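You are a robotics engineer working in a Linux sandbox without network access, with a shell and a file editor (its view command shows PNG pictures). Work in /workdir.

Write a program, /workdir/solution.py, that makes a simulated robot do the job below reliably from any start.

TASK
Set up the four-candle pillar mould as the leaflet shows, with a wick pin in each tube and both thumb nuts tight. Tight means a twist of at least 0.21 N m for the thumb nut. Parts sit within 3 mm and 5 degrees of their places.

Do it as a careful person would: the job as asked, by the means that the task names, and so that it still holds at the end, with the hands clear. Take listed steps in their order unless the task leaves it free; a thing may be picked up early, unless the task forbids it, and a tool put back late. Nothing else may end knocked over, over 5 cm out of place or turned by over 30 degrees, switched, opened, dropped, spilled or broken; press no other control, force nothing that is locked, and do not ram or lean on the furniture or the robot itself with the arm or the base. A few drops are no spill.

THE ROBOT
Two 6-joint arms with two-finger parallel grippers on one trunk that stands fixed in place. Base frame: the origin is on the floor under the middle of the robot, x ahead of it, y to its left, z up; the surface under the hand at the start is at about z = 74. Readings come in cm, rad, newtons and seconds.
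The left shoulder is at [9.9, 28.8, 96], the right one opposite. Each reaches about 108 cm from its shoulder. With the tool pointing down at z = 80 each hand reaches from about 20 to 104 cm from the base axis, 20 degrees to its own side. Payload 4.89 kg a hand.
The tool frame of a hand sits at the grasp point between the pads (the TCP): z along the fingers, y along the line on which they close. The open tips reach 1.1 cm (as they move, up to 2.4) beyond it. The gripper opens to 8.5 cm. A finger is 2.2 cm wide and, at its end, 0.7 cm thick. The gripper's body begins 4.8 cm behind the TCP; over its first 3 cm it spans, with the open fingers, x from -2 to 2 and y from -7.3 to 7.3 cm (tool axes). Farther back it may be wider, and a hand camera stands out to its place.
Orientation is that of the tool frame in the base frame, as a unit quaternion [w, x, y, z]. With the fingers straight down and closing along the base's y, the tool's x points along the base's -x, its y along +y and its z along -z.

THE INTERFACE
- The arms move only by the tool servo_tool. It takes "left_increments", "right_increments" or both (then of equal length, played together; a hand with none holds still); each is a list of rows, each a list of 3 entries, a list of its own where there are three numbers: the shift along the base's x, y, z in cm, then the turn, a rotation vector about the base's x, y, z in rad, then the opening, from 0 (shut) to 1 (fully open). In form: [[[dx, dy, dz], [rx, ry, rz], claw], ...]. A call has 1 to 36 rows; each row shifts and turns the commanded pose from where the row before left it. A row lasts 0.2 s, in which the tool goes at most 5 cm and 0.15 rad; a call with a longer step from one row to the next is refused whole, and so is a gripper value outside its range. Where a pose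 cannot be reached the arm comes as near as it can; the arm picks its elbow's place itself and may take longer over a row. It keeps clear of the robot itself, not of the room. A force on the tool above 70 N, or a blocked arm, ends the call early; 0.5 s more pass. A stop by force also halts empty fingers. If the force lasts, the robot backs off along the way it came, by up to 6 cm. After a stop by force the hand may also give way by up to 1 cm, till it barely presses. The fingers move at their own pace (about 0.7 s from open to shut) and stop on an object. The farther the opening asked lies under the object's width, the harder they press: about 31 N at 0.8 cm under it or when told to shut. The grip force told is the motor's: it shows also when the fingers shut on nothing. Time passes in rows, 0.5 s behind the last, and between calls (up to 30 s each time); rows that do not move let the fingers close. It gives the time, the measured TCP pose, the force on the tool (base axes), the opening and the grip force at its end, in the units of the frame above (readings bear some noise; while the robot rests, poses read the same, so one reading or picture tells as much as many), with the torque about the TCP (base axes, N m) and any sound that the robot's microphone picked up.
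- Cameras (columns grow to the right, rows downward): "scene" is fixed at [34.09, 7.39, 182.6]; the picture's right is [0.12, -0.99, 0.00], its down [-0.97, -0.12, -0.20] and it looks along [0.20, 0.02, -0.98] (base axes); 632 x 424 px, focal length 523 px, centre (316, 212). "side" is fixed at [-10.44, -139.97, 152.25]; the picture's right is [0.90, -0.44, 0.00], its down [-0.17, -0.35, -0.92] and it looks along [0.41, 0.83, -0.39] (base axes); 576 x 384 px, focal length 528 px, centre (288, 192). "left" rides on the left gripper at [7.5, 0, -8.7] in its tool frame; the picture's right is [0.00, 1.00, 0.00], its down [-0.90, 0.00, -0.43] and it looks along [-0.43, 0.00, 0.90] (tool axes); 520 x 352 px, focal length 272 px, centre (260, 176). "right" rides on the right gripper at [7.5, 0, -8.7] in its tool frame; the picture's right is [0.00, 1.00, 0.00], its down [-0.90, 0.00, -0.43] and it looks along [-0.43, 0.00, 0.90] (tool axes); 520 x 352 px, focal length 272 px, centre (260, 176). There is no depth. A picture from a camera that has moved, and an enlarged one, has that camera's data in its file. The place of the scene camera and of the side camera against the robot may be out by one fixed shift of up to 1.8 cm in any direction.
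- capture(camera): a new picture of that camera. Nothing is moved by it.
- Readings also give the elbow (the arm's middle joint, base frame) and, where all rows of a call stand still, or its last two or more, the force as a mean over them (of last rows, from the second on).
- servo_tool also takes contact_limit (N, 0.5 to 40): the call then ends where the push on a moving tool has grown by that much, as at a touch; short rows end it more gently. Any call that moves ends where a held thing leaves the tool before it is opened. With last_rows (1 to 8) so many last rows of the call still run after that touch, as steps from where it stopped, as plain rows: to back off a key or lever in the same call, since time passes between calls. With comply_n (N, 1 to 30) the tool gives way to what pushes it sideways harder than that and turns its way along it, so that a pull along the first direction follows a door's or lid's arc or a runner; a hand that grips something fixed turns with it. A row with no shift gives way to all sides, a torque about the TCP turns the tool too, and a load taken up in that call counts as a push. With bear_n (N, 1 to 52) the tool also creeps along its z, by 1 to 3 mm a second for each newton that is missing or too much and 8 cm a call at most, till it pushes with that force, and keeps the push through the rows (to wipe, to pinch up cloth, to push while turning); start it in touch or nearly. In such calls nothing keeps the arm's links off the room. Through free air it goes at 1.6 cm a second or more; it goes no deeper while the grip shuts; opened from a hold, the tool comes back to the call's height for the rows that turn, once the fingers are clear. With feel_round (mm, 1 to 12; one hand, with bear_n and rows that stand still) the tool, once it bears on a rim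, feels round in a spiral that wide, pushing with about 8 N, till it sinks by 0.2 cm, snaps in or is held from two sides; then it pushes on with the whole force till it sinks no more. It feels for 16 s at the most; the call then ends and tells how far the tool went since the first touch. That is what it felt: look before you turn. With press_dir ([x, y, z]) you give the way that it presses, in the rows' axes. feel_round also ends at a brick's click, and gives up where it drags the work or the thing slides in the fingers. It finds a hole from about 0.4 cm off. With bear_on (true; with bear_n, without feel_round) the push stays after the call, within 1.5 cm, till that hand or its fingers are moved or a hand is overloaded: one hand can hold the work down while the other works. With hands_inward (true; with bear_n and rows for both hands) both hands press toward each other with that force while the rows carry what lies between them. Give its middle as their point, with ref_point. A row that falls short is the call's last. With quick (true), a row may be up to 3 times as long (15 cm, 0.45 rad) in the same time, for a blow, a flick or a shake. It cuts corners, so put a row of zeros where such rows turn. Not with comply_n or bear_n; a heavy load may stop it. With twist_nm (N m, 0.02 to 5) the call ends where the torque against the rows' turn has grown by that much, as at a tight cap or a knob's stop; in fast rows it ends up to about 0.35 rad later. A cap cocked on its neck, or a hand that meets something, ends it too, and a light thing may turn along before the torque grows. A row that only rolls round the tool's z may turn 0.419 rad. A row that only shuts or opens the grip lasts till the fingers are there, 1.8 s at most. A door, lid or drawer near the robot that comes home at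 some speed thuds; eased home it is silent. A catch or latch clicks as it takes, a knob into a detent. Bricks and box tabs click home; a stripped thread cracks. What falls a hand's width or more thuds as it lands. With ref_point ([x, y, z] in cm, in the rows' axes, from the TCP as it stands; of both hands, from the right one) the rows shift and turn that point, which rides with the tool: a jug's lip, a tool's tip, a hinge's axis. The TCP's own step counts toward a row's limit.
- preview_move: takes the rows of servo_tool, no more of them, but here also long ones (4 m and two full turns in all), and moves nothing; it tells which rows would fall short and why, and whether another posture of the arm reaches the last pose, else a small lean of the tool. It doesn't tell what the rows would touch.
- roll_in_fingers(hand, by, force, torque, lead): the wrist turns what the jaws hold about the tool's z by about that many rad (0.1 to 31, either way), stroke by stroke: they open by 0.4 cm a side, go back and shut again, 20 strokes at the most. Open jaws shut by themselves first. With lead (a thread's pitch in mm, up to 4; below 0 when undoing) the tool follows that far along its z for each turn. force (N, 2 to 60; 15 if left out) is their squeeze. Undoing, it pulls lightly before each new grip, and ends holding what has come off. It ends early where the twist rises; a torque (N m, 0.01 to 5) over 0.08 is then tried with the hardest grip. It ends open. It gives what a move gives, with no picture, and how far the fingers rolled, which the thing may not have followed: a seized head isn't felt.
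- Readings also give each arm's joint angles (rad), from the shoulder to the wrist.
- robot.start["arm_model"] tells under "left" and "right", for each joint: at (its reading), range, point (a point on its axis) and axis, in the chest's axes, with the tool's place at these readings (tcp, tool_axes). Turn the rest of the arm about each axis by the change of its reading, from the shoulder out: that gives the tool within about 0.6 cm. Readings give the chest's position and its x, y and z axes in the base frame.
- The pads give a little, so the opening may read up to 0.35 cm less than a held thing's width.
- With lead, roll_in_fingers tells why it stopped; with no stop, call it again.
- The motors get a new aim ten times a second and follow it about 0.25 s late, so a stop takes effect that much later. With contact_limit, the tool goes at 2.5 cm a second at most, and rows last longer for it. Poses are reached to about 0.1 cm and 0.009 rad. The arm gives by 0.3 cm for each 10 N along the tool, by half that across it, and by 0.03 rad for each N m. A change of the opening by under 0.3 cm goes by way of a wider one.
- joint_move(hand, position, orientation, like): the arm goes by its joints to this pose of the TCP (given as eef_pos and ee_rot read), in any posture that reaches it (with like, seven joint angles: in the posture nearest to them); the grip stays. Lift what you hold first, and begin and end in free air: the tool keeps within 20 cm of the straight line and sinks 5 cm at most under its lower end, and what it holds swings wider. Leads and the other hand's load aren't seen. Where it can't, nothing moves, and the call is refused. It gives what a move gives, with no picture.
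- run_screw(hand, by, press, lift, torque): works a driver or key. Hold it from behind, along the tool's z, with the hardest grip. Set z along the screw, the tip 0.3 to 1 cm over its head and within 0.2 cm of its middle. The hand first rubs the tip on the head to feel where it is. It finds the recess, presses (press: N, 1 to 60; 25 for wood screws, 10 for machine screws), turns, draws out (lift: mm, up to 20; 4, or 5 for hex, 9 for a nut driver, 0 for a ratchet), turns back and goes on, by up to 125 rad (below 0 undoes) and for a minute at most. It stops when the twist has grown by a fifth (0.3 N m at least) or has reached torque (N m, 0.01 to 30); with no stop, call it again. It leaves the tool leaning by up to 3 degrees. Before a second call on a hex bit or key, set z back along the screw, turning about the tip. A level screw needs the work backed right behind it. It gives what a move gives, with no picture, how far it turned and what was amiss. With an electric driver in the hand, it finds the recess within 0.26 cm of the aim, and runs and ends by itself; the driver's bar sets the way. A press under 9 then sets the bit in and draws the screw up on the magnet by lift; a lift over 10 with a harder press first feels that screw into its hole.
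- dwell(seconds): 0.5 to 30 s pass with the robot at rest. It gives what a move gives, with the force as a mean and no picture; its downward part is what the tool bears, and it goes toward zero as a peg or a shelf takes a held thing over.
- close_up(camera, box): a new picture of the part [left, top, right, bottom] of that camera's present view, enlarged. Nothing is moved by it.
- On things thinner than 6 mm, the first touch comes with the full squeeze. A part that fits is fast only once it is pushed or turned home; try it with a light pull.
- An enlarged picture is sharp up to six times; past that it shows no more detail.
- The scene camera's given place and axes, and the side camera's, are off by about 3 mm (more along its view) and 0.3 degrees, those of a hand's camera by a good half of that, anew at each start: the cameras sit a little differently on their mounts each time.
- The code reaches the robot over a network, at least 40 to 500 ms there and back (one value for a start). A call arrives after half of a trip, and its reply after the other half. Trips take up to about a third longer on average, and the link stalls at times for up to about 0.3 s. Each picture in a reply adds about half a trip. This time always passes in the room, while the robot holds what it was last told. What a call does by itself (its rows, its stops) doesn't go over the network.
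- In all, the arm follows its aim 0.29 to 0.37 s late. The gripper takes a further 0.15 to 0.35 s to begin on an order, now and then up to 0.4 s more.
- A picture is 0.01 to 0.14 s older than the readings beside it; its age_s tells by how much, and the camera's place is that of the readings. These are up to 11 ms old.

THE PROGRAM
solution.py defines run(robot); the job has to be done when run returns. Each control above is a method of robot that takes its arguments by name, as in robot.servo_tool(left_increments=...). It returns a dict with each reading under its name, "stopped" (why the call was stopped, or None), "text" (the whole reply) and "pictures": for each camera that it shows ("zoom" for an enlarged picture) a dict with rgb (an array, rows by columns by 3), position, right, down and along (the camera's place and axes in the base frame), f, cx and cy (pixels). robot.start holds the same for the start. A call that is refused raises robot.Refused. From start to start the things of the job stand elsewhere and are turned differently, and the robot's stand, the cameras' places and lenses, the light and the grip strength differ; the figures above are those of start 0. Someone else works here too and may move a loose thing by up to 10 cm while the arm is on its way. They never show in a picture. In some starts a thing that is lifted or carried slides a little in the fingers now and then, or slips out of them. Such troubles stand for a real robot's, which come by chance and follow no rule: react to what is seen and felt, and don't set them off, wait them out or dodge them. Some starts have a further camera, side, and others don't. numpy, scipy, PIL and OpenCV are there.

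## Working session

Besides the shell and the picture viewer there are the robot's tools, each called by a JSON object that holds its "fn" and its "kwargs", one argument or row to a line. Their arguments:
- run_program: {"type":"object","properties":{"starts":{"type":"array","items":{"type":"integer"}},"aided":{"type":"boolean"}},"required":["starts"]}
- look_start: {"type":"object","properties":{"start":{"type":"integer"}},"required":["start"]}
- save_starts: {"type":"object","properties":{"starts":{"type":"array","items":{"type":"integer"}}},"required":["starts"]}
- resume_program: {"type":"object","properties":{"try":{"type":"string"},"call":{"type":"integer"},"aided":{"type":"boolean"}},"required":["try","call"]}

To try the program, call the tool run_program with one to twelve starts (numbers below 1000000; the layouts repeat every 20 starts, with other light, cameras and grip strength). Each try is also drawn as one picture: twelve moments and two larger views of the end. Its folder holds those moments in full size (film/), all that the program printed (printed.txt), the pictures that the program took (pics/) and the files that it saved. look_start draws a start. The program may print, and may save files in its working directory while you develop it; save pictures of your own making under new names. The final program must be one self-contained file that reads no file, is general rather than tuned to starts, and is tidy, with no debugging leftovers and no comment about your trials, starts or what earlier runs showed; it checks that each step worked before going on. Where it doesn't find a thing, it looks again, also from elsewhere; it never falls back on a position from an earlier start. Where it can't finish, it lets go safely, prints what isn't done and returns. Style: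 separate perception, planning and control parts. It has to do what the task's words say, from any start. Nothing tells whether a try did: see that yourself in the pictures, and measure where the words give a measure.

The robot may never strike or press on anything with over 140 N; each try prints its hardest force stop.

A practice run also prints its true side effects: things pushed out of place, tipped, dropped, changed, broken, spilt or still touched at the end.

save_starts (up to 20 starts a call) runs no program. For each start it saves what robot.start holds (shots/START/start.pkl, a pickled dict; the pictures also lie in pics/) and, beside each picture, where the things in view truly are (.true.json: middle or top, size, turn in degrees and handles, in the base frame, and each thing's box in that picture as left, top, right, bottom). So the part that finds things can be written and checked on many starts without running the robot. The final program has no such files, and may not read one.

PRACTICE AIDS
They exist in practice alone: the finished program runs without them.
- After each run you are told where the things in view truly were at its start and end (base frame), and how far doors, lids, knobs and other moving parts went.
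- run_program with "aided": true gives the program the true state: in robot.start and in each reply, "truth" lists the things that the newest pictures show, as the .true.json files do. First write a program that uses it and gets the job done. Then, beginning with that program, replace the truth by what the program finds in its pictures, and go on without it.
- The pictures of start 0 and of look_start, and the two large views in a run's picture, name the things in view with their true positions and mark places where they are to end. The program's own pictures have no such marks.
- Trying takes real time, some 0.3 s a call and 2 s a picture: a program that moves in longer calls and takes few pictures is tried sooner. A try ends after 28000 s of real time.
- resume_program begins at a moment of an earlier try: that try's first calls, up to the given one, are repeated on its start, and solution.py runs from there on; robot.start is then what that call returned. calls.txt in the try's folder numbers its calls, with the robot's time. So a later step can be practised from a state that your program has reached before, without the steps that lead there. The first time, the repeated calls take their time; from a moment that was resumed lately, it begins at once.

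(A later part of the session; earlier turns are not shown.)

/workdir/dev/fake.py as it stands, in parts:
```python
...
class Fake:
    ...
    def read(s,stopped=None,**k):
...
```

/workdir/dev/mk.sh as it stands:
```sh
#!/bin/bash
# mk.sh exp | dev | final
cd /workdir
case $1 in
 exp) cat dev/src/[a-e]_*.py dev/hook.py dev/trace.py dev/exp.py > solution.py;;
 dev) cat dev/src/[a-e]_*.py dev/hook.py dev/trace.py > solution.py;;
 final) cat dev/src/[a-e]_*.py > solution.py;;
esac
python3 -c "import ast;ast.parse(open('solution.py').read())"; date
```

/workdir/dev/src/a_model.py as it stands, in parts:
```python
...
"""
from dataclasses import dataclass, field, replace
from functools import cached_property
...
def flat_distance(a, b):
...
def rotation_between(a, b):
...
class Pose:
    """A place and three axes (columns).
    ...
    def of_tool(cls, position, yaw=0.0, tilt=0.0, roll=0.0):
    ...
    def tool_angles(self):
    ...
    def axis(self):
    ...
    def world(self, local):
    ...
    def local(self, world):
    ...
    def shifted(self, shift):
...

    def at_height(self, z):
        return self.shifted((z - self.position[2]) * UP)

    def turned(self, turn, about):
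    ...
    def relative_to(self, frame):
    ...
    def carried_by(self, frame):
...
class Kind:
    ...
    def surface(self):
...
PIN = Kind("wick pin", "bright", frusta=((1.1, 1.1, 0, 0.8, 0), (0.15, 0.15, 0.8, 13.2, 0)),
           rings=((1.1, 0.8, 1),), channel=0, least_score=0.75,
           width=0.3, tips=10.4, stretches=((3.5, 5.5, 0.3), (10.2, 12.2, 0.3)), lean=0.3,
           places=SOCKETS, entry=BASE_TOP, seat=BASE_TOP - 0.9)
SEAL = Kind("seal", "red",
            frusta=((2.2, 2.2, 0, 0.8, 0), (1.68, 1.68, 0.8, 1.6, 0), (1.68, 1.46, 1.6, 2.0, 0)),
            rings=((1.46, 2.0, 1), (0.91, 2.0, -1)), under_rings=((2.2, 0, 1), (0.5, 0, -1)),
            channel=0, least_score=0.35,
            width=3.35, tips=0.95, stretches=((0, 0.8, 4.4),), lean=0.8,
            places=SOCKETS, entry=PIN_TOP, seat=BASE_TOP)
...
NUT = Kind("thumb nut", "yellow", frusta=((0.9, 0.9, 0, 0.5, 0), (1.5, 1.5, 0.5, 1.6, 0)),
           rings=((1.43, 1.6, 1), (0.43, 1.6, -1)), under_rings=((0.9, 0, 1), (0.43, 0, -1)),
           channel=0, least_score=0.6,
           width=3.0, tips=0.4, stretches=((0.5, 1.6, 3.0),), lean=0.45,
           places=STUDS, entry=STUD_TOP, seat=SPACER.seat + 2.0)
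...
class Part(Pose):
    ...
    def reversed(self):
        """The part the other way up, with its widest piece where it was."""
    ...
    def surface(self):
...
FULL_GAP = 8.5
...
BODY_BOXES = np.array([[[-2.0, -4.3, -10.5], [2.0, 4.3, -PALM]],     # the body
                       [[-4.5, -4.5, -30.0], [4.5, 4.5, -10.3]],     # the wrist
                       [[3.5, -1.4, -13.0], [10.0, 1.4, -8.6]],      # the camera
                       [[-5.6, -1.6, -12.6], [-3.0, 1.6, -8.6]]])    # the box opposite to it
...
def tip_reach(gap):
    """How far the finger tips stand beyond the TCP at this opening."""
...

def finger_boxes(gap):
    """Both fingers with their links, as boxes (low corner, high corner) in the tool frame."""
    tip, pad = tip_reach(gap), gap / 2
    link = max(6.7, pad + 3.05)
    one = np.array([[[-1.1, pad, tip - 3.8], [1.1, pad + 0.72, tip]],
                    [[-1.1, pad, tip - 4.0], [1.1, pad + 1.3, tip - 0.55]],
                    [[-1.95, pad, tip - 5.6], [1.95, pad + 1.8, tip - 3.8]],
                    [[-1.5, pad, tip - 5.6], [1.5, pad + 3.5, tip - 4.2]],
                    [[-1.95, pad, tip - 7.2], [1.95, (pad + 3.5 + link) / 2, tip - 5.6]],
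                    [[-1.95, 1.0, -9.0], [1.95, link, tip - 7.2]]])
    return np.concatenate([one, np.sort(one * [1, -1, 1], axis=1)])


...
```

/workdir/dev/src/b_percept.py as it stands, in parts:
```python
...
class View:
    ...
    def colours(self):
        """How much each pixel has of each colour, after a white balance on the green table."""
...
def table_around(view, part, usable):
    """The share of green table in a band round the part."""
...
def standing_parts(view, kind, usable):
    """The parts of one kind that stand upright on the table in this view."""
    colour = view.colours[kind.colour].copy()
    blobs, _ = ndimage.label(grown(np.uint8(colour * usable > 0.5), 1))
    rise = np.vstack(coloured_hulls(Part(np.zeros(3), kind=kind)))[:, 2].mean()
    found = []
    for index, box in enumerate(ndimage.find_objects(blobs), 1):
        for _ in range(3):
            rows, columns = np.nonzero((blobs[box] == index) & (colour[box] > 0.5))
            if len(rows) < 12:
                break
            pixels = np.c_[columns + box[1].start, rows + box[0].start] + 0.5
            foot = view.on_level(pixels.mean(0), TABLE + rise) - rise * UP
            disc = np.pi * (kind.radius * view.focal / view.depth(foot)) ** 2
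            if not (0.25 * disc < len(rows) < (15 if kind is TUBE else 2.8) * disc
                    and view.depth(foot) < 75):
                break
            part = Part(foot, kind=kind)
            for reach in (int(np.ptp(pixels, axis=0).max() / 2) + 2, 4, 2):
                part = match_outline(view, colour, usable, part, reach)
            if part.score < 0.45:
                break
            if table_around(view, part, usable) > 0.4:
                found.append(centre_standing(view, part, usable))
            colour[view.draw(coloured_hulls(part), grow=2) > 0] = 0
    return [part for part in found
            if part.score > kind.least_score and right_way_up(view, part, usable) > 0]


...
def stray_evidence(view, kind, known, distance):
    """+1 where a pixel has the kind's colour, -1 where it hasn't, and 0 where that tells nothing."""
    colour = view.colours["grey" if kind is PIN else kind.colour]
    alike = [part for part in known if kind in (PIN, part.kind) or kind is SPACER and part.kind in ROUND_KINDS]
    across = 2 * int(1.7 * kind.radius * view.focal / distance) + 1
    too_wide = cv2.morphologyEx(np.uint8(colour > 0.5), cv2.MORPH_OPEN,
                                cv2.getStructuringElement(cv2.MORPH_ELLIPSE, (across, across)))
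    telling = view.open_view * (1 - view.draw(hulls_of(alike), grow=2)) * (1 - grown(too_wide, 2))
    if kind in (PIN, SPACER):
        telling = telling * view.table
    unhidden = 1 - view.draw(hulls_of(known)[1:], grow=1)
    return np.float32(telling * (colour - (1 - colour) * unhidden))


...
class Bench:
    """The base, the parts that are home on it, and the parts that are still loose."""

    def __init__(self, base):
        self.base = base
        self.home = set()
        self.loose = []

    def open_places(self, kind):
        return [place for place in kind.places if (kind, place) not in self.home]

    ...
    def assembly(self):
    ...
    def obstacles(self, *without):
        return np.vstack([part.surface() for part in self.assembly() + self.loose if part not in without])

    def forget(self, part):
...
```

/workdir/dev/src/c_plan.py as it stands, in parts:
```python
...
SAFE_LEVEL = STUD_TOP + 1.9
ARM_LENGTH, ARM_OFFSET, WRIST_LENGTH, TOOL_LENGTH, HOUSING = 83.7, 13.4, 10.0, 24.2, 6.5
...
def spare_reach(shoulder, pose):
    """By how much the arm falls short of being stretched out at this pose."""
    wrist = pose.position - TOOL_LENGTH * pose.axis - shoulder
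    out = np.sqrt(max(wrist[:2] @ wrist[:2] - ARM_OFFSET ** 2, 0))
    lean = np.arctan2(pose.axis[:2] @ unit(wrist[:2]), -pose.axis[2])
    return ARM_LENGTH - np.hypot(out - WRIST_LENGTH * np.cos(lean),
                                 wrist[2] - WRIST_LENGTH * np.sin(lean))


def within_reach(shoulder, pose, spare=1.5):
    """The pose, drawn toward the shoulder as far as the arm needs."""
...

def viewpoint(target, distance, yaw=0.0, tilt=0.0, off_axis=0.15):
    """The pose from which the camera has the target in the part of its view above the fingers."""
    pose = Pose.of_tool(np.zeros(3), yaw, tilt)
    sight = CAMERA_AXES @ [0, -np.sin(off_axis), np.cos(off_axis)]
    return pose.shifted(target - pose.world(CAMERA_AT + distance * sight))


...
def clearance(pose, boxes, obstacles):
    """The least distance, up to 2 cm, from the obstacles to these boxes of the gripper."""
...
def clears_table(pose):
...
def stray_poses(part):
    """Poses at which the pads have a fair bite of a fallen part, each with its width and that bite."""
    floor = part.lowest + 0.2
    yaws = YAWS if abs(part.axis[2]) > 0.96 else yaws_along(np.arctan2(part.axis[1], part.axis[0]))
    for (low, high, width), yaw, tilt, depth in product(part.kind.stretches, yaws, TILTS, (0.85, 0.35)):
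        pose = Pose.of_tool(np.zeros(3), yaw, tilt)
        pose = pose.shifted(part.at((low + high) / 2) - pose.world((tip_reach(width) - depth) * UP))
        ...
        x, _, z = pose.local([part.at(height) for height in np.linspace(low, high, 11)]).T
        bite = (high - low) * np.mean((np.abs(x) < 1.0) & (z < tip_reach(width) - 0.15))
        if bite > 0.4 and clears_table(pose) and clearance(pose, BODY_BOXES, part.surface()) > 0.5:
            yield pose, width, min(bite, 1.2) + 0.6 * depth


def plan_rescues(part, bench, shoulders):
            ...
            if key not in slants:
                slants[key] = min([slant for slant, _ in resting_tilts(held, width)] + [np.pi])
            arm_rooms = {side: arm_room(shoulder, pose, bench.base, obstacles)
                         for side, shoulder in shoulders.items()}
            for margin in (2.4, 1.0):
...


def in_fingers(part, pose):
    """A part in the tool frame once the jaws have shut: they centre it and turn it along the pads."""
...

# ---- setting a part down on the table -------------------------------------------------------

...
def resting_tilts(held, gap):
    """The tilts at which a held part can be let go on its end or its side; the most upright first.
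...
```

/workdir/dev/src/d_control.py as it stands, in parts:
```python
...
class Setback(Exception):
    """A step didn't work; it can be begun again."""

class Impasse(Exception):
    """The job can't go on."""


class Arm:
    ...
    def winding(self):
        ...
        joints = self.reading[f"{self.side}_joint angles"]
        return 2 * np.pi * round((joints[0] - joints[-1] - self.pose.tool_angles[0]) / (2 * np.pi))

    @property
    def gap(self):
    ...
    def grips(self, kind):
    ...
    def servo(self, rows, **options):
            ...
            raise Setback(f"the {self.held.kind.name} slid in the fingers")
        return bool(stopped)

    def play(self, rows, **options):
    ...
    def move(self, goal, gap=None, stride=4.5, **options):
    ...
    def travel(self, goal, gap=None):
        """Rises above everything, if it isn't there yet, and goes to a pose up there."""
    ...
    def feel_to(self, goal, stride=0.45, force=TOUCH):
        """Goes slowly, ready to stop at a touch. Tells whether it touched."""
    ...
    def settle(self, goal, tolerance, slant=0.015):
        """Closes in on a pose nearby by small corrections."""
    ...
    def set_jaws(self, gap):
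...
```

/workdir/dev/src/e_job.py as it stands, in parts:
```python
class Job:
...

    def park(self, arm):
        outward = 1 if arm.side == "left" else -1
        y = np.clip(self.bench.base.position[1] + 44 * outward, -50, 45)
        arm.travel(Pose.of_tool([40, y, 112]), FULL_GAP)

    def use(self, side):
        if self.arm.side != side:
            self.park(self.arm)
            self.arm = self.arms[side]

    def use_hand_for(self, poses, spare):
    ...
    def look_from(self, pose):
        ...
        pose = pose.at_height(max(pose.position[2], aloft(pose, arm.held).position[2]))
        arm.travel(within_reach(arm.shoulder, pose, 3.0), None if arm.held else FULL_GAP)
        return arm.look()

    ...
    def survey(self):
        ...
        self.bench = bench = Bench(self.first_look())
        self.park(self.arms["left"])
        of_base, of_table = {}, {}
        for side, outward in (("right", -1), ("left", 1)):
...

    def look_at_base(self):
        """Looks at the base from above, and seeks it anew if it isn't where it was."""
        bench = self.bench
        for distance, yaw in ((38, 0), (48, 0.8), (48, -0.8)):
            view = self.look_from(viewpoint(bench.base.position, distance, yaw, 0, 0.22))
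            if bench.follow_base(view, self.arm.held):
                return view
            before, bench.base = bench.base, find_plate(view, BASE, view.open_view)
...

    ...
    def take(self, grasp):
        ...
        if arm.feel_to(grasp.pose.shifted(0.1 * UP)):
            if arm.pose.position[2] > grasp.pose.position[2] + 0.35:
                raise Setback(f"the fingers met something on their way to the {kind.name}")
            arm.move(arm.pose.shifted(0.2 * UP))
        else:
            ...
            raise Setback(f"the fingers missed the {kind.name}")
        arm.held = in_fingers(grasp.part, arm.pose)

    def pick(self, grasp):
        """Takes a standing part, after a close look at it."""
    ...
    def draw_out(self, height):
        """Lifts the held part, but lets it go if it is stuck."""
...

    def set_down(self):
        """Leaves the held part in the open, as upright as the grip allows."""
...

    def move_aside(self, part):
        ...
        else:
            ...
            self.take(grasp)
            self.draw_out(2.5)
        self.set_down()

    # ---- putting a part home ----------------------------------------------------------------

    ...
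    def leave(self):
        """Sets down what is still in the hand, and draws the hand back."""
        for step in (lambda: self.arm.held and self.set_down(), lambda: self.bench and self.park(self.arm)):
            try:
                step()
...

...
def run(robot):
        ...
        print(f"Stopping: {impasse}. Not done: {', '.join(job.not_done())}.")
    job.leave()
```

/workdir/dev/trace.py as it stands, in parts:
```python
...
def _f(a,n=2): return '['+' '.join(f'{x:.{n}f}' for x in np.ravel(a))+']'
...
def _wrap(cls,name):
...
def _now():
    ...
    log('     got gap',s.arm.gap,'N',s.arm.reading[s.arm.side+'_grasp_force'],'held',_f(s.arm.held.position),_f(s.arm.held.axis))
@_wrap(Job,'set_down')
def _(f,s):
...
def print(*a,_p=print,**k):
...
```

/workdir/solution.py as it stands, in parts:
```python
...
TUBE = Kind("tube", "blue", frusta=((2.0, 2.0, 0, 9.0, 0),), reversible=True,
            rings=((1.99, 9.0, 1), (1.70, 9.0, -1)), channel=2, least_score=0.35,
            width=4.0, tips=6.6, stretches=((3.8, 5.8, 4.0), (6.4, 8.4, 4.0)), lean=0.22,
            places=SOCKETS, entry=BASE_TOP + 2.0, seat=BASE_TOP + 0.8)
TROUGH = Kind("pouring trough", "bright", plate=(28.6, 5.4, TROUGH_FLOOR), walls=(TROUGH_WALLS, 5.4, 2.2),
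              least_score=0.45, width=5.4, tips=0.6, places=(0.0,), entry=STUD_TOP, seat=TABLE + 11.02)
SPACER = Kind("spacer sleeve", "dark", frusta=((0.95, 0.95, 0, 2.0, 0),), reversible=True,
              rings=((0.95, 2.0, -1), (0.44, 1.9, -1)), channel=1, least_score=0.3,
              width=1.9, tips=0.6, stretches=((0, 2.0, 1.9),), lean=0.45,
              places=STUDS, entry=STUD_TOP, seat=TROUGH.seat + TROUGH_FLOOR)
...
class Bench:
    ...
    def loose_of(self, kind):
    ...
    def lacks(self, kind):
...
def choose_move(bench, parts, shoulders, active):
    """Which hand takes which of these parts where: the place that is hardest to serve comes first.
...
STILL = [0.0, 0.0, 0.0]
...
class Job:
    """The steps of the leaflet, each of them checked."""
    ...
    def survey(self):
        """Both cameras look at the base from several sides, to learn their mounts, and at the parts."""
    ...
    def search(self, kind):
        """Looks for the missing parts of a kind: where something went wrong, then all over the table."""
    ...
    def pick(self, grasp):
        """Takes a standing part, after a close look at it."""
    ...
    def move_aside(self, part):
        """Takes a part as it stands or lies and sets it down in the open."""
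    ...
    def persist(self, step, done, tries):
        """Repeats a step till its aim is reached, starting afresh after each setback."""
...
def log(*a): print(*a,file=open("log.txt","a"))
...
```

View /workdir/dev/m.png

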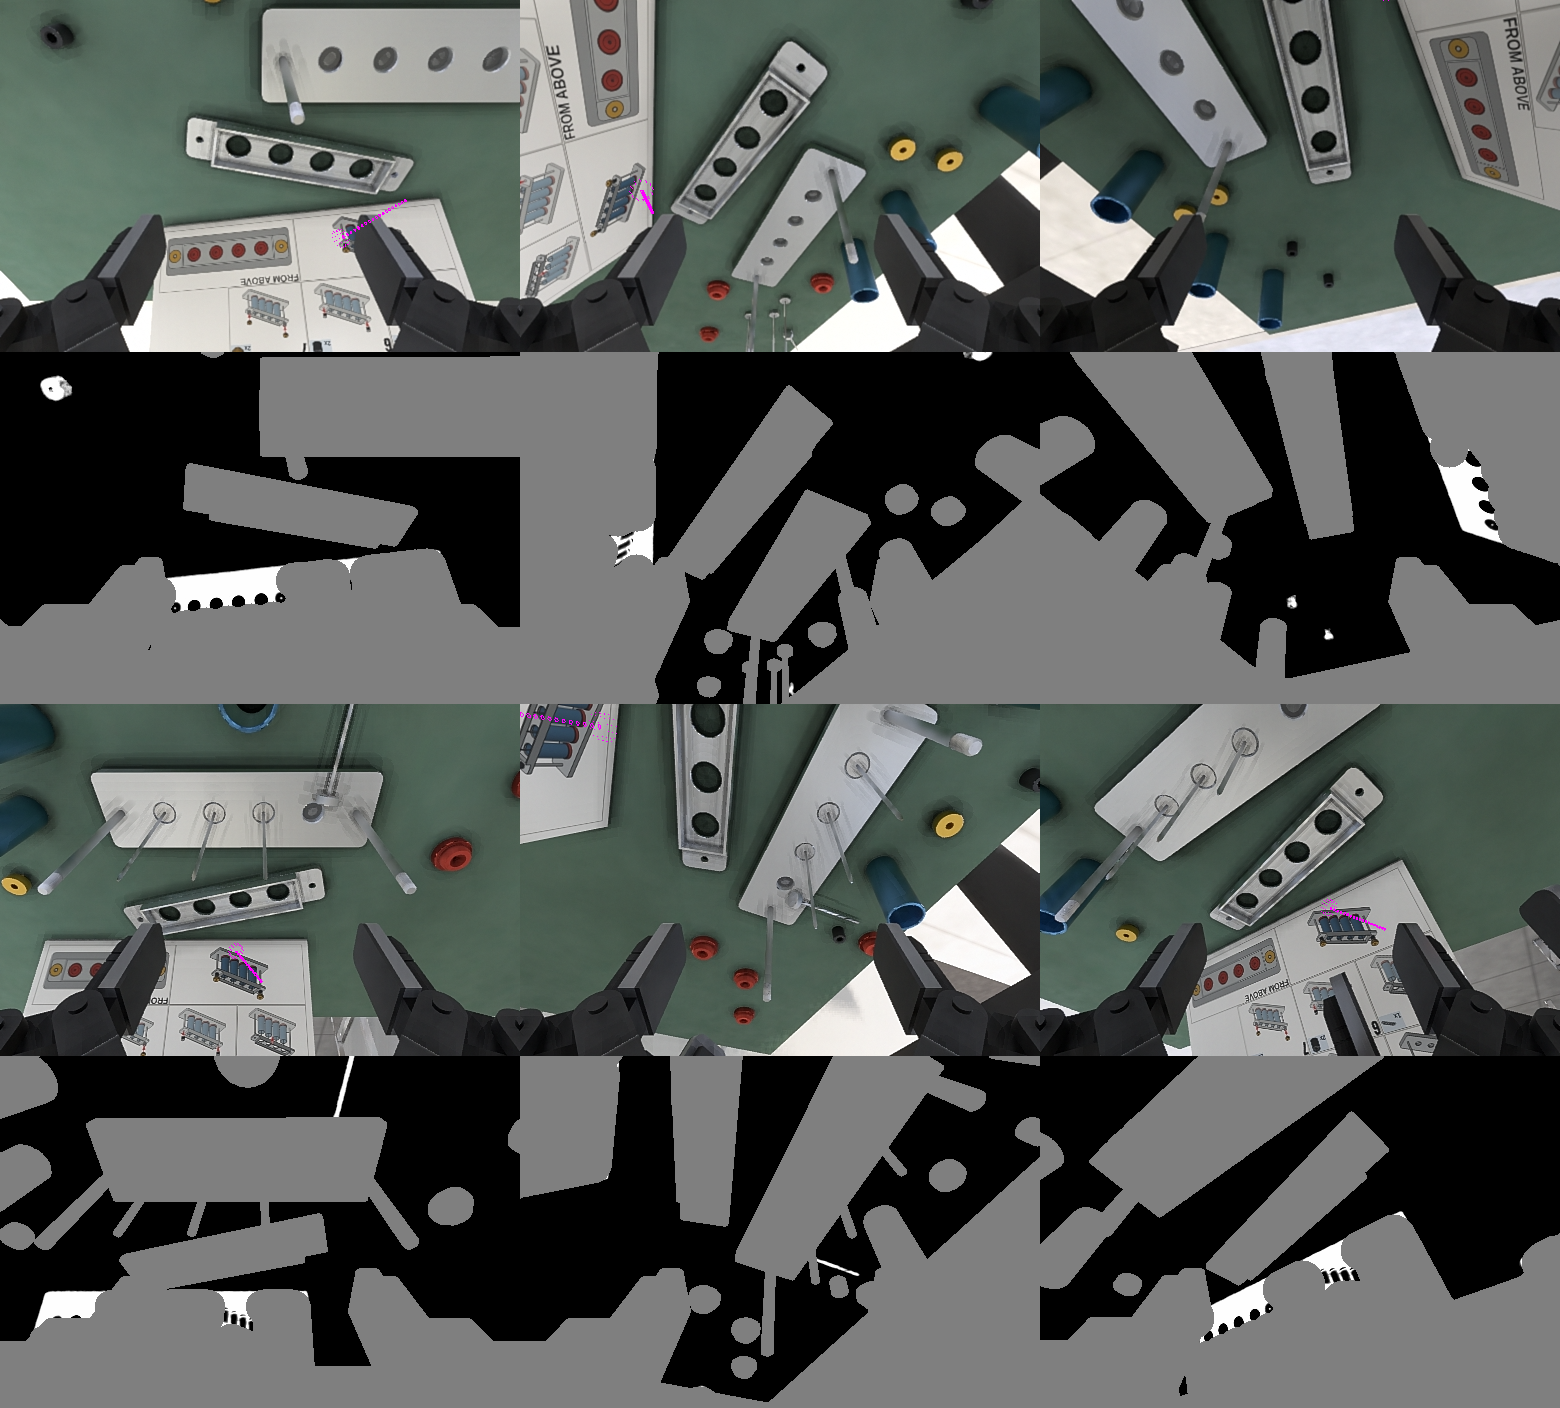

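```bash
cd /workdir/dev && python3 - <<'E'
def sub(p,*pairs):
    s=open(p).read()
    for a,b in pairs:
        assert s.count(a)==1,(p,a,s.count(a))
        s=s.replace(a,b)
    open(p,'w').write(s)
sub('src/b_percept.py',
('''    too_wide = cv2.morphologyEx(np.uint8(colour > 0.5), cv2.MORPH_OPEN,
''','''    solid = view.colours["green"] < 0.5 if kind is PIN else colour > 0.5
    too_wide = cv2.morphologyEx(np.uint8(solid), cv2.MORPH_OPEN,
'''),
('''            if table_around(view, part, usable) > 0.4:
''','''            apart = all(flat_distance(part.position, other.position) > 2 * kind.radius for other in found)
            if apart and table_around(view, part, usable) > 0.4:
'''),
('''    """The base, the parts that are home on it, and the parts that are still loose."""
''','''    """The base, the parts that are home on it, those still loose, and points where a finger was stopped."""
'''),
('''        self.loose = []

    def open''','''        self.loose = []
        self.bumps = []

    def open'''),
('''        return np.vstack([part.surface() for part in self.assembly() + self.loose if part not in without])
''','''        parts = [part for part in self.assembly() + self.loose if part not in without]
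        return np.vstack([part.surface() for part in parts] + self.bumps)
'''))
sub('src/a_model.py',
('''    def at_height(self, z):''','''    def drawn_back(self, distance):
        return self.shifted(-distance * self.axis)

    def at_height(self, z):'''),
('''def finger_boxes(gap):''','''def tip_points(pose, gap):
    """Points just within the ends of both fingers."""
    return pose.world([[x, side * (gap / 2 + 0.35), tip_reach(gap) - 0.1]
                       for x in (-0.9, 0, 0.9) for side in (-1, 1)])


def finger_boxes(gap):'''))
sub('src/c_plan.py',
('''    """By how much the arm falls short of being stretched out at this pose."""
''','''    """How far a pose is from where the arm is stretched out, or nears the other, parked hand."""
    x, y, _ = pose.position
'''),
('''    return ARM_LENGTH - np.hypot(out - WRIST_LENGTH * np.cos(lean),
                                 wrist[2] - WRIST_LENGTH * np.sin(lean))
''','''    stretch = np.hypot(out - WRIST_LENGTH * np.cos(lean), wrist[2] - WRIST_LENGTH * np.sin(lean))
    return min(ARM_LENGTH - stretch, np.sign(shoulder[1]) * y + 0.6 * x - 8)
'''),
('''def viewpoint(''','''def parking_pose(shoulder, base):
    return Pose.of_tool([40, np.clip(base.position[1] + 44 * np.sign(shoulder[1]), -50, 45), 112])


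def viewpoint('''),
('''        bite = (high - low) * np.mean((np.abs(x) < 1.0) & (z < tip_reach(width) - 0.15))
        if bite > 0.4 and clears_table(pose) and clearance(pose, BODY_BOXES, part.surface()) > 0.5:
            yield pose, width, min(bite, 1.2) + 0.6 * depth
''','''        bite = np.mean((np.abs(x) < 1.0) & (z < tip_reach(width) - 0.15)) * max((high - low) / 1.2, 1)
        if bite > 0.5 and clears_table(pose) and clearance(pose, BODY_BOXES, part.surface()) > 0.5:
            yield pose, width, 2 * min(bite, 1) + 0.8 * min(tip_reach(width) - z.mean(), 1)
'''),
('''                slants[key] = min([slant for slant, _ in resting_tilts(held, width)] + [np.pi])
''','''                slants[key] = min([slant for slant, _ in resting_tilts(held, width)]
                                  + [0.5 if upside_down(held) else np.pi])
'''),
('''# ---- setting a part down on the table ---''','''# ---- passing a part from hand to hand -------------------------------------------------------

def upside_down(held):
    """Whether a part is held by its underside, so that one hand alone can't stand it up."""
    return held.kind in (SEAL, NUT) and held.axis[2] > 0.87


def plan_handover(held, shoulder, base):
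    """The poses of the giving and the taking hand: they lean together, with their jaws crosswise."""
    inward, lean = -np.sign(shoulder[1]), 3 * np.pi / 8
    giving = Pose.of_tool([base.position[0] - 12, 0, SAFE_LEVEL + 7], roll=inward * lean)
    part = held.carried_by(giving)
    giving = giving.turned(rotation_between(part.axis, giving.axis), part.waist)
    taking = Pose.of_tool(part.waist, inward * np.pi / 2, lean)
    return giving, taking.drawn_back(tip_reach(2 * held.kind.radius) - 0.9)


# ---- setting a part down on the table ---'''))
sub('src/d_control.py',
('''class Impasse(''','''class OutOfReach(Setback):
    """The arm stopped short of where it was sent."""


class Impasse('''),
('''        return 2 * np.pi * round((joints[0] - joints[-1] - self.pose.tool_angles[0]) / (2 * np.pi))
''','''        yaw = np.sign(self.shoulder[1]) * (joints[-1] - joints[0])
        return 2 * np.pi * round((yaw - self.pose.tool_angles[0]) / (2 * np.pi))
'''),
('''        return bool(stopped)
''','''        if not stopped and "out of reach" in self.reading["text"]:
            raise OutOfReach(f"the {self.side} arm fell short")
        return bool(stopped)
'''))
sub('src/e_job.py',
('''    def park(self, arm):
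        outward = 1 if arm.side == "left" else -1
        y = np.clip(self.bench.base.position[1] + 44 * outward, -50, 45)
        arm.travel(Pose.of_tool([40, y, 112]), FULL_GAP)

    def use(self, side):
        if self.arm.side != side:
            self.park(self.arm)
            self.arm = self.arms[side]
''','''    def other(self, side):
        return self.arms["left" if side == "right" else "right"]

    def park(self, arm):
        pose = parking_pose(arm.shoulder, self.bench.base)
        if arm.pose.axis[2] > -0.45:
            arm.move(arm.pose.drawn_back(10), stride=2.0)
        if np.linalg.norm(arm.pose.position - pose.position) > 3:
            arm.travel(pose, FULL_GAP)

    def use(self, side):
        """Gives the work to this hand, with the other one out of the way."""
        self.park(self.other(side))
        self.arm = self.arms[side]
'''),
('''        arm.travel(within_reach(arm.shoulder, pose, 3.0), None if arm.held else FULL_GAP)
''','''        with suppress(OutOfReach):
            arm.travel(within_reach(arm.shoulder, pose, 3.0), None if arm.held else FULL_GAP)
'''),
('''        self.park(self.arms["left"])
''',''),
('''            if arm.pose.position[2] > grasp.pose.position[2] + 0.35:
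''','''            if arm.pose.position[2] > grasp.pose.position[2] + 0.35:
                self.bench.bumps.append(tip_points(arm.pose, grasp.gap))
'''),
('''        arm.held = in_fingers(grasp.part, arm.pose)
''','''        arm.held = in_fingers(grasp.part, arm.pose)
        self.bench.bumps.clear()
'''),
('''    def set_down(self):''','''    def hand_over(self):
        """Passes the held part to the other hand, which takes it from its top."""
        giver, taker, kind = self.arm, self.other(self.arm.side), self.arm.held.kind
        giving, taking = plan_handover(giver.held, giver.shoulder, self.bench.base)
        giver.travel(giving)
        taker.travel(taking.drawn_back(8), FULL_GAP)
        if taker.feel_to(taking):
            raise Setback("the hands touched each other")
        taker.settle(taking, 0.15)
        taker.set_jaws(0)
        if not taker.grips(kind):
            taker.set_jaws(FULL_GAP)
            raise Setback(f"the other hand missed the {kind.name}")
        taker.held, giver.held, self.arm = in_fingers(giver.load, taker.pose), None, taker
        giver.set_jaws(FULL_GAP)
        self.park(giver)

    def set_down(self):'''),
('''            self.draw_out(2.5)
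''','''            self.draw_out(2.5)
            if upside_down(self.arm.held):
                self.hand_over()
'''),
('''        bench = self.bench
        if self.arm.held:
            return self.set_down()
''','''        bench = self.bench
        self.use(self.arm.side)
        if self.arm.held:
            return self.set_down()
'''))
sub('src/a_model.py',('from dataclasses import','from contextlib import suppress\nfrom dataclasses import'))
E
cat fake.py | head -80
```

```text
# kinematic stand-in with truth-based perception: catches coding errors in the control flow
exec(open("load.py").read())
import sys,traceback
class Refused(Exception): pass
class Fake:
    Refused=Refused
    def __init__(s,layout,seed,slip):
        s.rng=np.random.default_rng(seed); s.slip=slip
        d=pickle.load(open(f'../shots/{layout}/start.pkl','rb')); s.t=0; s.n=0
        v=View(d['pictures']['right'],8.5); s.base=find_plate(v,BASE,v.open_view)
        if s.base.score<0.6: raise SystemExit('nobase')
        s.parts=[]
        for x in truth(f'start{layout}'):
            k=[k for k in LEAFLET_ORDER if k.name[-4:] in x['name']]
            if k and not any(p.kind is k[0] and flat_distance(p.position,x['centre'])<1 for p in s.parts): s.parts.append(Part.level(k[0],*x['centre'][:2],np.radians(x['yaw']),score=.9))
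        for k in LEAFLET_ORDER:
            while sum(p.kind is k for p in s.parts)<len(k.places): s.parts.append(Part.level(k,s.base.position[0]+s.rng.uniform(-15,10),s.base.position[1]-s.rng.uniform(24,40),score=.9))
        s.P={h:Pose.of_tool(d[h+'_eef_pos']) for h in('left','right')}; s.yaw={h:0. for h in s.P}; s.gap={h:8.5 for h in s.P}; s.held=None; s.home=[]
        s.start=dict(d,**s.read()); s.turned={}
    def read(s,stopped=None,**k):
        r=dict(stopped=stopped,text='',t=s.t,**k); s.n+=1
        for h,p in s.P.items():
            x,y,z,w=Rotation.from_matrix(p.axes).as_quat(); r.update({h+'_eef_pos':p.position.tolist(),h+'_ee_rot':[w,x,y,z],h+'_finger_gap':s.gap[h],h+'_joint angles':[0,0,0,0,0,0,-s.yaw[h]]})
        return r
    def dwell(s,seconds): s.t+=seconds; return s.read()
    def preview_move(s,**k): assert len(list(k.values())[0])<=36; return {'every row is in reach':''}
    def land(s,p,wild=False):
        k=p.kind
        if k.reversible and p.axis[2]<0: p=p.flipped()
        if wild:
            a=s.rng.uniform(0,6.3); ax=[UP,-UP+[1e-4,0,0],np.array([np.cos(a),np.sin(a),-.07*(k is PIN)])][0 if k is TROUGH else s.rng.choice([0,2] if k in(PIN,TUBE,SPACER) else [0,1,2])]
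            p=p.aimed(unit(ax),p.middle)
            for _ in range(99):
                q=p.shifted(np.r_[s.rng.normal(0,6,2),0]); O=np.vstack([o.surface() for o in s.parts+[s.base]])
                if cKDTree(O[:,:2]).query(q.surface()[:,:2])[0].min()>.6: break
            p=q
        elif p.slant<k.lean+.1: p=p.aimed(UP,p.position)
        else: p=p.aimed(unit(p.axis*[1,1,0]+[0,0,-.07*(k is PIN)]) if p.slant<2.4 else -UP,p.middle)
        s.parts.append(p.shifted((TABLE-p.lowest)*UP))
    def servo_tool(s,contact_limit=None,feel_round=None,bear_n=None,ref_point=None,**k):
        (key,rows),=k.items(); h=key.split('_')[0]; json.dumps(rows); assert 1<=len(rows)<=36
        for sh,tu,op in rows:
            assert np.linalg.norm(sh)<=5 and np.linalg.norm(tu)<=.15 and 0<=op<=1,(sh,tu,op)
            p=s.P[h]; q=p.turned(np.array(tu),p.position).shifted(np.array(sh)); s.t+=.2
            s.yaw[h]+=wrapped(q.tool_angles[0]-p.tool_angles[0]); assert abs(s.yaw[h])<3.5
            if s.held and s.held[0]==h:
                L=s.held[1].carried_by(q); l=s.base.local(L.position); on=abs(l[1])<.5 and min(abs(l[0]-x) for x in L.kind.places)<.5
                floor=(88.6 if L.kind is NUT else L.kind.seat) if on else TABLE
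                if contact_limit and sh[2]<0 and min(L.lowest,tip_height(q,3))<floor-.1: return s.read('touch')
                if contact_limit and sh[2]>0 and L.kind is NUT and on and L.lowest<89 and s.yaw[h]<-1: return s.read('touch')
                assert min(L.lowest,tip_height(q,3))>floor-.3
                if np.linalg.norm(sh)>2 and s.rng.random()<s.slip:
                    s.held=None; s.gap[h]=0; s.land(L,True); return s.read('the held thing left the tool')
                if op*8.5>s.gap[h]+.2:
                    s.held=None
                    if on: s.home.append(replace(L,position=np.r_[L.position[:2],L.kind.seat]))
                    else: print('   set down',L.kind.name,'slant %.0f'%np.degrees(L.slant),np.degrees(q.tool_angles).round(),'h %.1f'%(L.lowest-TABLE)); s.land(L)
            s.P[h]=q
            if not(s.held and s.held[0]==h):
                s.gap[h]=op*8.5
                if op==0:
                    for c in s.parts:
                        l=q.local([c.at(z) for z in np.linspace(0,c.kind.height,40)])
                        if ((abs(l[:,0])<1.1)&(abs(l[:,1])<1)&(l[:,2]<2.4)&(l[:,2]>0)).any():
                            s.parts.remove(c); s.held=(h,c.relative_to(q)); s.gap[h]=c.kind.width; break
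        return s.read()
    def roll_in_fingers(s,hand,by,torque,lead):
        json.dumps([by,torque,lead]); assert .1<=abs(by)<=31
        if s.held: L=s.held[1].carried_by(s.P[hand]); s.home.append(replace(L,position=np.r_[L.position[:2],NUT.seat])); s.held=None
        key=int(s.P[hand].position[1]>s.base.position[1]); a=s.turned.get(key,0); d=min(by,18,35.1-a); s.turned[key]=a+d; s.gap[hand]=4.4; s.t+=3*abs(d)
        print('   roll',key,round(by,1),torque,round(d,1))
        return s.read('the twist at the wrist rose to the torque asked for' if a+d>35 else None,**{'fingers rolled':d})
class V:
    def __init__(s,arm): s.tool=arm.pose
def take_in(b,v):
    near=lambda p:flat_distance(p.position,v.tool.position)<25
    b.loose=[p for p in b.loose if p.stray or not near(p) or any(flat_distance(p.position,q.position)<1 for q in F.parts)]
    seen=[replace(p,stray=False) for p in F.parts if p.stands_on_table and near(p)]
    for p in seen: b.note(p)
    return seen
```

```bash
cd /workdir/dev && python3 - <<'E'
def sub(p,*pairs):
    s=open(p).read()
    for a,b in pairs:
        assert s.count(a)==1,(p,a,s.count(a))
        s=s.replace(a,b)
    open(p,'w').write(s)
sub('fake.py',("[0,0,0,0,0,0,-s.yaw[h]]","[0,0,0,0,0,0,s.yaw[h]*(1 if h=='left' else -1)]"),
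("""                if op==0:
""","""                if op==0 and s.held:
                    c=s.held[1].carried_by(s.P[s.held[0]]); print('   handover',c.kind.name,q.local(c.waist),np.degrees(q.tool_angles).round(),np.degrees(s.P[s.held[0]].tool_angles).round()); s.held=(h,c.relative_to(q)); s.gap[h]=2*c.kind.radius
                elif op==0:
"""))
sub('src/e_job.py',('''        """Sets down what is still in the hand, and draws the hand back."""
        for step in (lambda: self.arm.held and self.set_down(), lambda: self.bench and self.park(self.arm)):
''','''        """Sets down what is still in the hand, and draws both hands back."""
        for step in (lambda: self.use(self.arm.side), lambda: self.arm.held and self.set_down(),
                     lambda: self.park(self.arm)):
'''),('''    job.leave()
''','''    if job.bench:
        job.leave()
'''))
E
tail -n +81 fake.py; time python3 fake.py 0.02 0 3 2>&1 | grep -v roll | tail -60
```

```text
    for p in seen: b.note(p)
    return seen
def survey(j):
    j.bench=Bench(F.base); j.bench.loose=list(F.parts[:-1]); j.focus=F.base.position; j.park(j.arms['left'])
Arm.look=lambda a:V(a); Bench.take_in=take_in; Bench.follow_base=lambda *a:True; Job.survey=survey
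sits_home=lambda v,p:any(q.kind is p.kind and flat_distance(q.position,p.position)<.3 for q in F.home)
locate_held=lambda v,h,s:replace(h,score=.9)
find_stray=lambda vs,k,known,c:next((replace(p,stray=True) for p in F.parts if p.kind is k and flat_distance(p.middle,c)<22 and not any(flat_distance(p.middle,q.middle)<1 for q in known)),None)
for a in sys.argv[2:]:
    t=time.time()
    try: F=Fake(int(a),int(a),float(sys.argv[1]))
    except SystemExit: continue
    try: run(F)
    except Exception: traceback.print_exc()
    print('== layout',a,'home',len(F.home),'calls',F.n,'t %.0f'%F.t,'real %.0f'%(time.time()-t),flush=True)
Trying again: the wick pin slipped out of the fingers.
Trying again: the wick pin slipped out of the fingers.
   set down wick pin slant 12 [ -0. -53.   0.] h -0.1
Trying again: the seal slipped out of the fingers.
Trying again: the seal slipped out of the fingers.
   set down seal slant 23 [-60.  53.   0.] h 0.1
Trying again: the seal slipped out of the fingers.
Trying again: the tube slipped out of the fingers.
Trying again: the spacer sleeve slipped out of the fingers.
== layout 0 home 17 calls 381 t 1042 real 14
Trying again: the wick pin slipped out of the fingers.
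   set down wick pin slant 12 [-60. -53.  -0.] h -0.1
Trying again: the seal slipped out of the fingers.
Trying again: the tube slipped out of the fingers.
Trying again: the tube slipped out of the fingers.
Trying again: the spacer sleeve slipped out of the fingers.
Trying again: the thumb nut slipped out of the fingers.
   handover thumb nut [ 0.    -0.     1.428] [90. 67.  0.] [ 0.  0. 68.]
   set down thumb nut slant 7 [  0. -37.  -0.] h 0.2
== layout 3 home 17 calls 373 t 1016 real 14
real	0m29.516s
user	0m29.260s
sys	0m0.245s
```

```bash
cd /workdir/dev && cat > exp.py <<'E'
def _recover(j,kind):
    b=j.bench
    def step():
        j.use(j.arm.side)
        if j.arm.held: return j.set_down()
        if b.lacks(kind): j.search(kind)
        for p in b.loose_of(kind):
            if p.stray and not p.stands_on_table: return j.move_aside(p)
    try: j.persist(step,lambda:not j.arm.held and not b.lacks(kind) and all(p.stands_on_table for p in b.loose_of(kind)),3)
    except Impasse as e: print(e); return False
    log('RECOVERED',kind.name,_now()); return True
_BUD={}
@_wrap(Arm,'servo')
def _(f,s,rows,**o):
    if s.held and not o and len(rows)>7 and _BUD.get(s.held.kind,0)>0 and s.pose.axis[2]<-.97 and np.random.rand()<.4:
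        _BUD[s.held.kind]-=1; i=np.random.randint(0,len(rows)-2); rows=[list(r) for r in rows]+[[STILL,STILL,0]]*8
        rows=[[r[0],r[1],min(1,(s.gap+2.2)/8.5) if i<=k<i+4 else 0] for k,r in enumerate(rows[:36])]
        log('INJECT',s.held.kind.name,i,len(rows))
    return f(s,rows,**o)
@_wrap(Job,'advance')
def _(f,j,kind):
    if _BUD and _tm.time()-_T0>3300: raise Impasse('time')
    return f(j,kind)
_work=Job.work
def _w(j):
    x=j.robot.start['right_eef_pos'][0]; np.random.seed(int(x*10)+1)
    if abs(x-54.5)<0.06: _BUD.update({PIN:3,SEAL:3,TUBE:2,TROUGH:1,SPACER:1,NUT:1})
    if abs(x-55.78)<0.06:
        j.survey(); b=j.bench
        for kind in (SEAL,NUT):
            m=choose_move(b,b.loose_of(kind),j.shoulders,j.arm.side); j.use(m.side); j.pick(m.grasp)
            j.arm.held=j.arm.held.reversed()
            try: j.hand_over(); j.set_down()
            except Setback as e: print(e)
            _recover(j,kind)
        _BUD.update({PIN:2,SEAL:2,TUBE:2,TROUGH:1,SPACER:1,NUT:1})
    _work(j)
Job.work=_w
E
python3 - <<'E'
s=open('trace.py').read()
s=s.replace("@_wrap(Job,'set_down')","""@_wrap(Job,'hand_over')
def _(f,s):
    f(s); log('     HANDED',_now(),s.arm.side,s.arm.gap,_f(s.arm.held.waist),_f(s.arm.held.axis))
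@_wrap(Job,'set_down')""")
open('trace.py','w').write(s)
E
./mk.sh exp; python3 -c "exec(open('../solution.py').read())"
```

```text
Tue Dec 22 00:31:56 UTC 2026
```

{"fn": "run_program", "kwargs": {
  "starts": [0,3,24,26],
  "aided": true
}}

```text
start 0: the program ran to its end; ended at 2052 s after 719 calls; force stops 0; side effects: gang tube on the floor; picture: runs/019_start0/film.png
truly, at the start (base frame, cm): wick pin middle [46.1, 34.1, 80.6], turned -97.0 degrees; mould seal middle [67.7, 25.4, 75.0], turned -130.0 degrees; mould tube middle [50.9, 3.9, 78.5], turned -105.0 degrees; wick pin middle [53.8, 29.8, 80.6], turned -86.0 degrees; mould seal middle [64.0, 44.8, 75.0], turned -116.0 degrees; mould tube middle [51.1, -7.4, 78.5], turned -176.0 degrees; wick pin middle [58.3, 32.7, 80.6], turned -76.0 degrees; mould seal middle [50.5, 14.8, 75.0], turned 167.0 degrees; mould tube middle [53.9, -36.8, 78.5], turned -24.0 degrees; wick pin middle [54.2, 23.5, 80.6], turned -106.0 degrees; mould seal middle [79.4, 34.1, 75.0], turned -16.0 degrees; mould tube middle [50.0, -24.1, 78.5], turned -130.0 degrees; pouring trough middle [74.9, -5.8, 75.1], turned -102.0 degrees; spacer sleeve middle [61.0, -30.3, 75.0], turned 26.0 degrees; spacer sleeve middle [63.1, -41.6, 75.0], turned 20.0 degrees; thumb nut middle [50.4, -16.3, 74.8], turned 101.0 degrees
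truly, at the end (base frame, cm): wick pin middle [63.0, -4.1, 81.3], turned -14.0 degrees; mould seal middle [63.0, 6.8, 76.6], turned 140.0 degrees; mould tube middle [63.1, -4.1, 81.0], turned -15.0 degrees; wick pin middle [63.0, 12.1, 81.3], turned -35.0 degrees; mould seal middle [63.0, 1.3, 76.6], turned -27.0 degrees; mould tube middle [46.5, -6.8, 2.0], turned -79.0 degrees; wick pin middle [63.0, 6.7, 81.3], turned -81.0 degrees; mould seal middle [63.1, 12.1, 76.6], turned 80.0 degrees; mould tube middle [53.9, -36.8, 78.5], turned -24.0 degrees; wick pin middle [63.0, 1.2, 81.3], turned -121.0 degrees; mould seal middle [63.1, -4.1, 76.6], turned -122.0 degrees; mould tube middle [50.0, -24.1, 78.5], turned -130.0 degrees; pouring trough middle [74.9, -5.8, 75.1], turned -102.0 degrees; spacer sleeve middle [61.0, -30.3, 75.0], turned 26.0 degrees; spacer sleeve middle [63.1, -41.6, 75.0], turned 20.0 degrees; thumb nut middle [50.4, -16.3, 74.8], turned 101.0 degrees
Trying again: the wick pin slipped out of the fingers.
Trying again: the wick pin slipped out of the fingers.
Trying again: the tube slipped out of the fingers.
Trying again: the tube slipped out of the fingers.
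Trying again: the wick pin slipped out of the fingers.
Trying again: the seal slipped out of the fingers.
Trying again: the seal slipped out of the fingers.
Trying again: the seal isn't where it was.
Trying again: the tube slipped out of the fingers.
Trying again: the arm was stopped on its way.
Stopping: time. Not done: 3 x tube, 1 x pouring trough, 2 x spacer sleeve, 2 x thumb nut, tightening the thumb nuts.

start 3: the program ran to its end; ended at 849 s after 302 calls; force stops 0; side effects: gang pin on the floor; picture: runs/019_start3/film.png
truly, at the start (base frame, cm): wick pin middle [50.5, 28.0, 80.6], turned -108.0 degrees; mould seal middle [73.0, 38.5, 75.0], turned -33.0 degrees; mould tube middle [55.6, -7.1, 78.5], turned -127.0 degrees; wick pin middle [49.7, 22.7, 80.6], turned -114.0 degrees; mould seal middle [64.0, 20.9, 75.0], turned 112.0 degrees; mould tube middle [52.8, -36.4, 78.5], turned -160.0 degrees; wick pin middle [60.0, 14.5, 80.6], turned -102.0 degrees; mould seal middle [84.6, 16.9, 75.0], turned 82.0 degrees; mould tube middle [57.7, -24.2, 78.5], turned 87.0 degrees; wick pin middle [60.1, 3.4, 80.6], turned -105.0 degrees; mould seal middle [53.5, 8.0, 75.0], turned -86.0 degrees; mould tube middle [81.5, -24.6, 78.5], turned -46.0 degrees; pouring trough middle [81.7, -3.9, 75.1], turned -72.0 degrees; spacer sleeve middle [69.2, -32.8, 75.0], turned 175.0 degrees; spacer sleeve middle [51.7, -49.0, 75.0], turned 34.0 degrees; thumb nut middle [50.4, -20.2, 74.8], turned 174.0 degrees
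truly, at the end (base frame, cm): wick pin middle [50.5, 28.0, 80.6], turned -108.0 degrees; mould seal middle [73.0, 38.5, 75.0], turned -33.0 degrees; mould tube middle [55.6, -7.1, 78.5], turned -127.0 degrees; wick pin middle [49.7, 22.7, 80.6], turned -114.0 degrees; mould seal middle [64.0, 20.9, 75.0], turned 112.0 degrees; mould tube middle [52.8, -36.4, 78.5], turned -160.0 degrees; wick pin middle [26.7, -13.0, 0.6], turned -81.0 degrees; mould seal middle [84.6, 16.9, 75.0], turned 82.0 degrees; mould tube middle [57.7, -24.2, 78.5], turned 87.0 degrees; wick pin middle [68.0, -14.1, 81.3], turned -154.0 degrees; mould seal middle [53.5, 8.0, 75.0], turned -86.0 degrees; mould tube middle [81.5, -24.6, 78.5], turned -46.0 degrees; pouring trough middle [81.7, -3.9, 75.1], turned -72.0 degrees; spacer sleeve middle [69.2, -32.8, 75.0], turned 175.0 degrees; spacer sleeve middle [51.7, -49.0, 75.0], turned 34.0 degrees; thumb nut middle [50.4, -20.2, 74.8], turned 174.0 degrees
Trying again: the wick pin slipped out of the fingers.
Trying again: the wick pin slipped out of the fingers.
Trying again: the arm was stopped on its way.
Trying again: the arm was stopped on its way.
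Trying again: the arm was stopped on its way.
Trying again: the arm was stopped on its way.
Trying again: the arm was stopped on its way.
Trying again: the arm was stopped on its way.
Trying again: the arm was stopped on its way.
Trying again: the arm was stopped on its way.
Trying again: the arm was stopped on its way.
Trying again: the arm was stopped on its way.
Trying again: the arm was stopped on its way.
Trying again: the arm was stopped on its way.
Trying again: the arm was stopped on its way.
Trying again: the arm was stopped on its way.
Trying again: the arm was stopped on its way.
Stopping: too many steps went wrong. Not done: 3 x wick pin, 4 x seal, 4 x tube, 1 x pouring trough, 2 x spacer sleeve, 2 x thumb nut, tightening the thumb nuts.

start 24: the program ran to its end; ended at 1170 s after 493 calls; force stops 0; side effects: none; picture: runs/019_start24/film.png
truly, at the start (base frame, cm): wick pin middle [65.9, 25.8, 80.6], turned -95.0 degrees; mould seal middle [71.3, 33.5, 75.0], turned -10.0 degrees; mould tube middle [62.4, -31.8, 78.5], turned 17.0 degrees; wick pin middle [54.8, 15.1, 80.6], turned -118.0 degrees; mould seal middle [61.6, 8.2, 75.0], turned -3.0 degrees; mould tube middle [83.6, -40.9, 78.5], turned -154.0 degrees; wick pin middle [62.9, 16.0, 80.6], turned -53.0 degrees; mould seal middle [58.6, 39.1, 75.0], turned -113.0 degrees; mould tube middle [58.5, -53.0, 78.5], turned 111.0 degrees; wick pin middle [68.1, 12.8, 80.6], turned -89.0 degrees; mould seal middle [76.9, 18.6, 75.0], turned 8.0 degrees; mould tube middle [88.2, -25.1, 78.5], turned 67.0 degrees; pouring trough middle [88.0, -3.6, 75.1], turned 92.0 degrees; spacer sleeve middle [62.4, -13.7, 75.0], turned -70.0 degrees; spacer sleeve middle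 [61.3, -0.7, 75.0], turned 68.0 degrees; thumb nut middle [59.2, -22.2, 74.8], turned 26.0 degrees
truly, at the end (base frame, cm): wick pin middle [73.1, -8.7, 81.3], turned -109.0 degrees; mould seal middle [73.1, -3.4, 76.6], turned -103.0 degrees; mould tube middle [73.0, -14.2, 81.0], turned 107.0 degrees; wick pin middle [73.1, 2.1, 81.3], turned -80.0 degrees; mould seal middle [73.1, -8.8, 76.6], turned 80.0 degrees; mould tube middle [73.1, -3.4, 81.0], turned 116.0 degrees; wick pin middle [73.0, -14.1, 81.3], turned -101.0 degrees; mould seal middle [73.1, 2.1, 76.6], turned 154.0 degrees; mould tube middle [73.1, -8.8, 81.0], turned -159.0 degrees; wick pin middle [73.0, -3.4, 81.3], turned -73.0 degrees; mould seal middle [73.0, -14.2, 76.6], turned 100.0 degrees; mould tube middle [73.1, 2.1, 81.0], turned -171.0 degrees; pouring trough middle [88.0, -3.6, 75.1], turned 92.0 degrees; spacer sleeve middle [62.4, -13.7, 75.0], turned -70.0 degrees; spacer sleeve middle [61.3, -0.7, 75.0], turned 68.0 degrees; thumb nut middle [59.2, -22.2, 74.8], turned 26.0 degrees
Trying again: the wick pin slipped out of the fingers.
Trying again: the wick pin slipped out of the fingers.
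Trying again: the fingers missed the seal.
Trying again: the tube won't go home.
Trying again: the tube won't go home.
Trying again: the tube slipped out of the fingers.
Trying again: the right arm fell short.
Trying again: the right arm fell short.
Trying again: the right arm fell short.
Trying again: the right arm fell short.
Trying again: the right arm fell short.
Trying again: the right arm fell short.
Trying again: the right arm fell short.
Trying again: the right arm fell short.
Trying again: the right arm fell short.
Trying again: the right arm fell short.
Trying again: the right arm fell short.
Trying again: the right arm fell short.
Trying again: the right arm fell short.
Trying again: the right arm fell short.
Trying again: the right arm fell short.
Trying again: the right arm fell short.
Trying again: the right arm fell short.
Trying again: the right arm fell short.
Stopping: too many steps went wrong. Not done: 1 x pouring trough, 2 x spacer sleeve, 2 x thumb nut, tightening the thumb nuts.

start 26: the program ran to its end; ended at 1585 s after 480 calls; force stops 0; side effects: none; picture: runs/019_start26/film.png
truly, at the start (base frame, cm): wick pin middle [57.3, 30.1, 80.6], turned -52.0 degrees; mould seal middle [74.0, 20.3, 75.0], turned -19.0 degrees; mould tube middle [59.9, -25.6, 78.5], turned 76.0 degrees; wick pin middle [61.8, 12.6, 80.6], turned -103.0 degrees; mould seal middle [64.7, 25.6, 75.0], turned 17.0 degrees; mould tube middle [57.1, -4.5, 78.5], turned 139.0 degrees; wick pin middle [52.6, 20.8, 80.6], turned -87.0 degrees; mould seal middle [60.3, 38.5, 75.0], turned 31.0 degrees; mould tube middle [68.5, -30.2, 78.5], turned 7.0 degrees; wick pin middle [55.8, 14.3, 80.6], turned -69.0 degrees; mould seal middle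 [49.6, 7.7, 75.0], turned -65.0 degrees; mould tube middle [62.9, -53.0, 78.5], turned -55.0 degrees; pouring trough middle [81.8, -9.1, 75.1], turned 104.0 degrees; spacer sleeve middle [50.4, -20.6, 75.0], turned 73.0 degrees; spacer sleeve middle [56.0, 8.0, 75.0], turned 56.0 degrees; thumb nut middle [54.9, -13.1, 74.8], turned 76.0 degrees
truly, at the end (base frame, cm): wick pin middle [67.9, 2.1, 81.3], turned -18.0 degrees; mould seal middle [68.0, -3.3, 76.6], turned -105.0 degrees; mould tube middle [68.0, -8.6, 81.0], turned 166.0 degrees; wick pin middle [68.0, -8.7, 81.3], turned -124.0 degrees; mould seal middle [68.0, -8.6, 76.6], turned 105.0 degrees; mould tube middle [68.0, -3.3, 81.0], turned 49.0 degrees; wick pin middle [68.0, -3.3, 81.3], turned -74.0 degrees; mould seal middle [68.0, -14.0, 76.6], turned 124.0 degrees; mould tube middle [68.0, 2.1, 81.0], turned -79.0 degrees; wick pin middle [68.0, -14.1, 81.3], turned -104.0 degrees; mould seal middle [67.9, 2.2, 76.6], turned -147.0 degrees; mould tube middle [68.0, -14.0, 81.0], turned 35.0 degrees; pouring trough middle [68.0, -6.0, 86.1], turned 90.0 degrees; spacer sleeve middle [68.0, -18.8, 86.9], turned 165.0 degrees; spacer sleeve middle [68.0, 6.7, 86.9], turned -34.0 degrees; thumb nut middle [68.0, 6.8, 88.7], turned 102.0 degrees
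Trying again: the seal isn't where it was.
Trying again: the tube won't go home.
```

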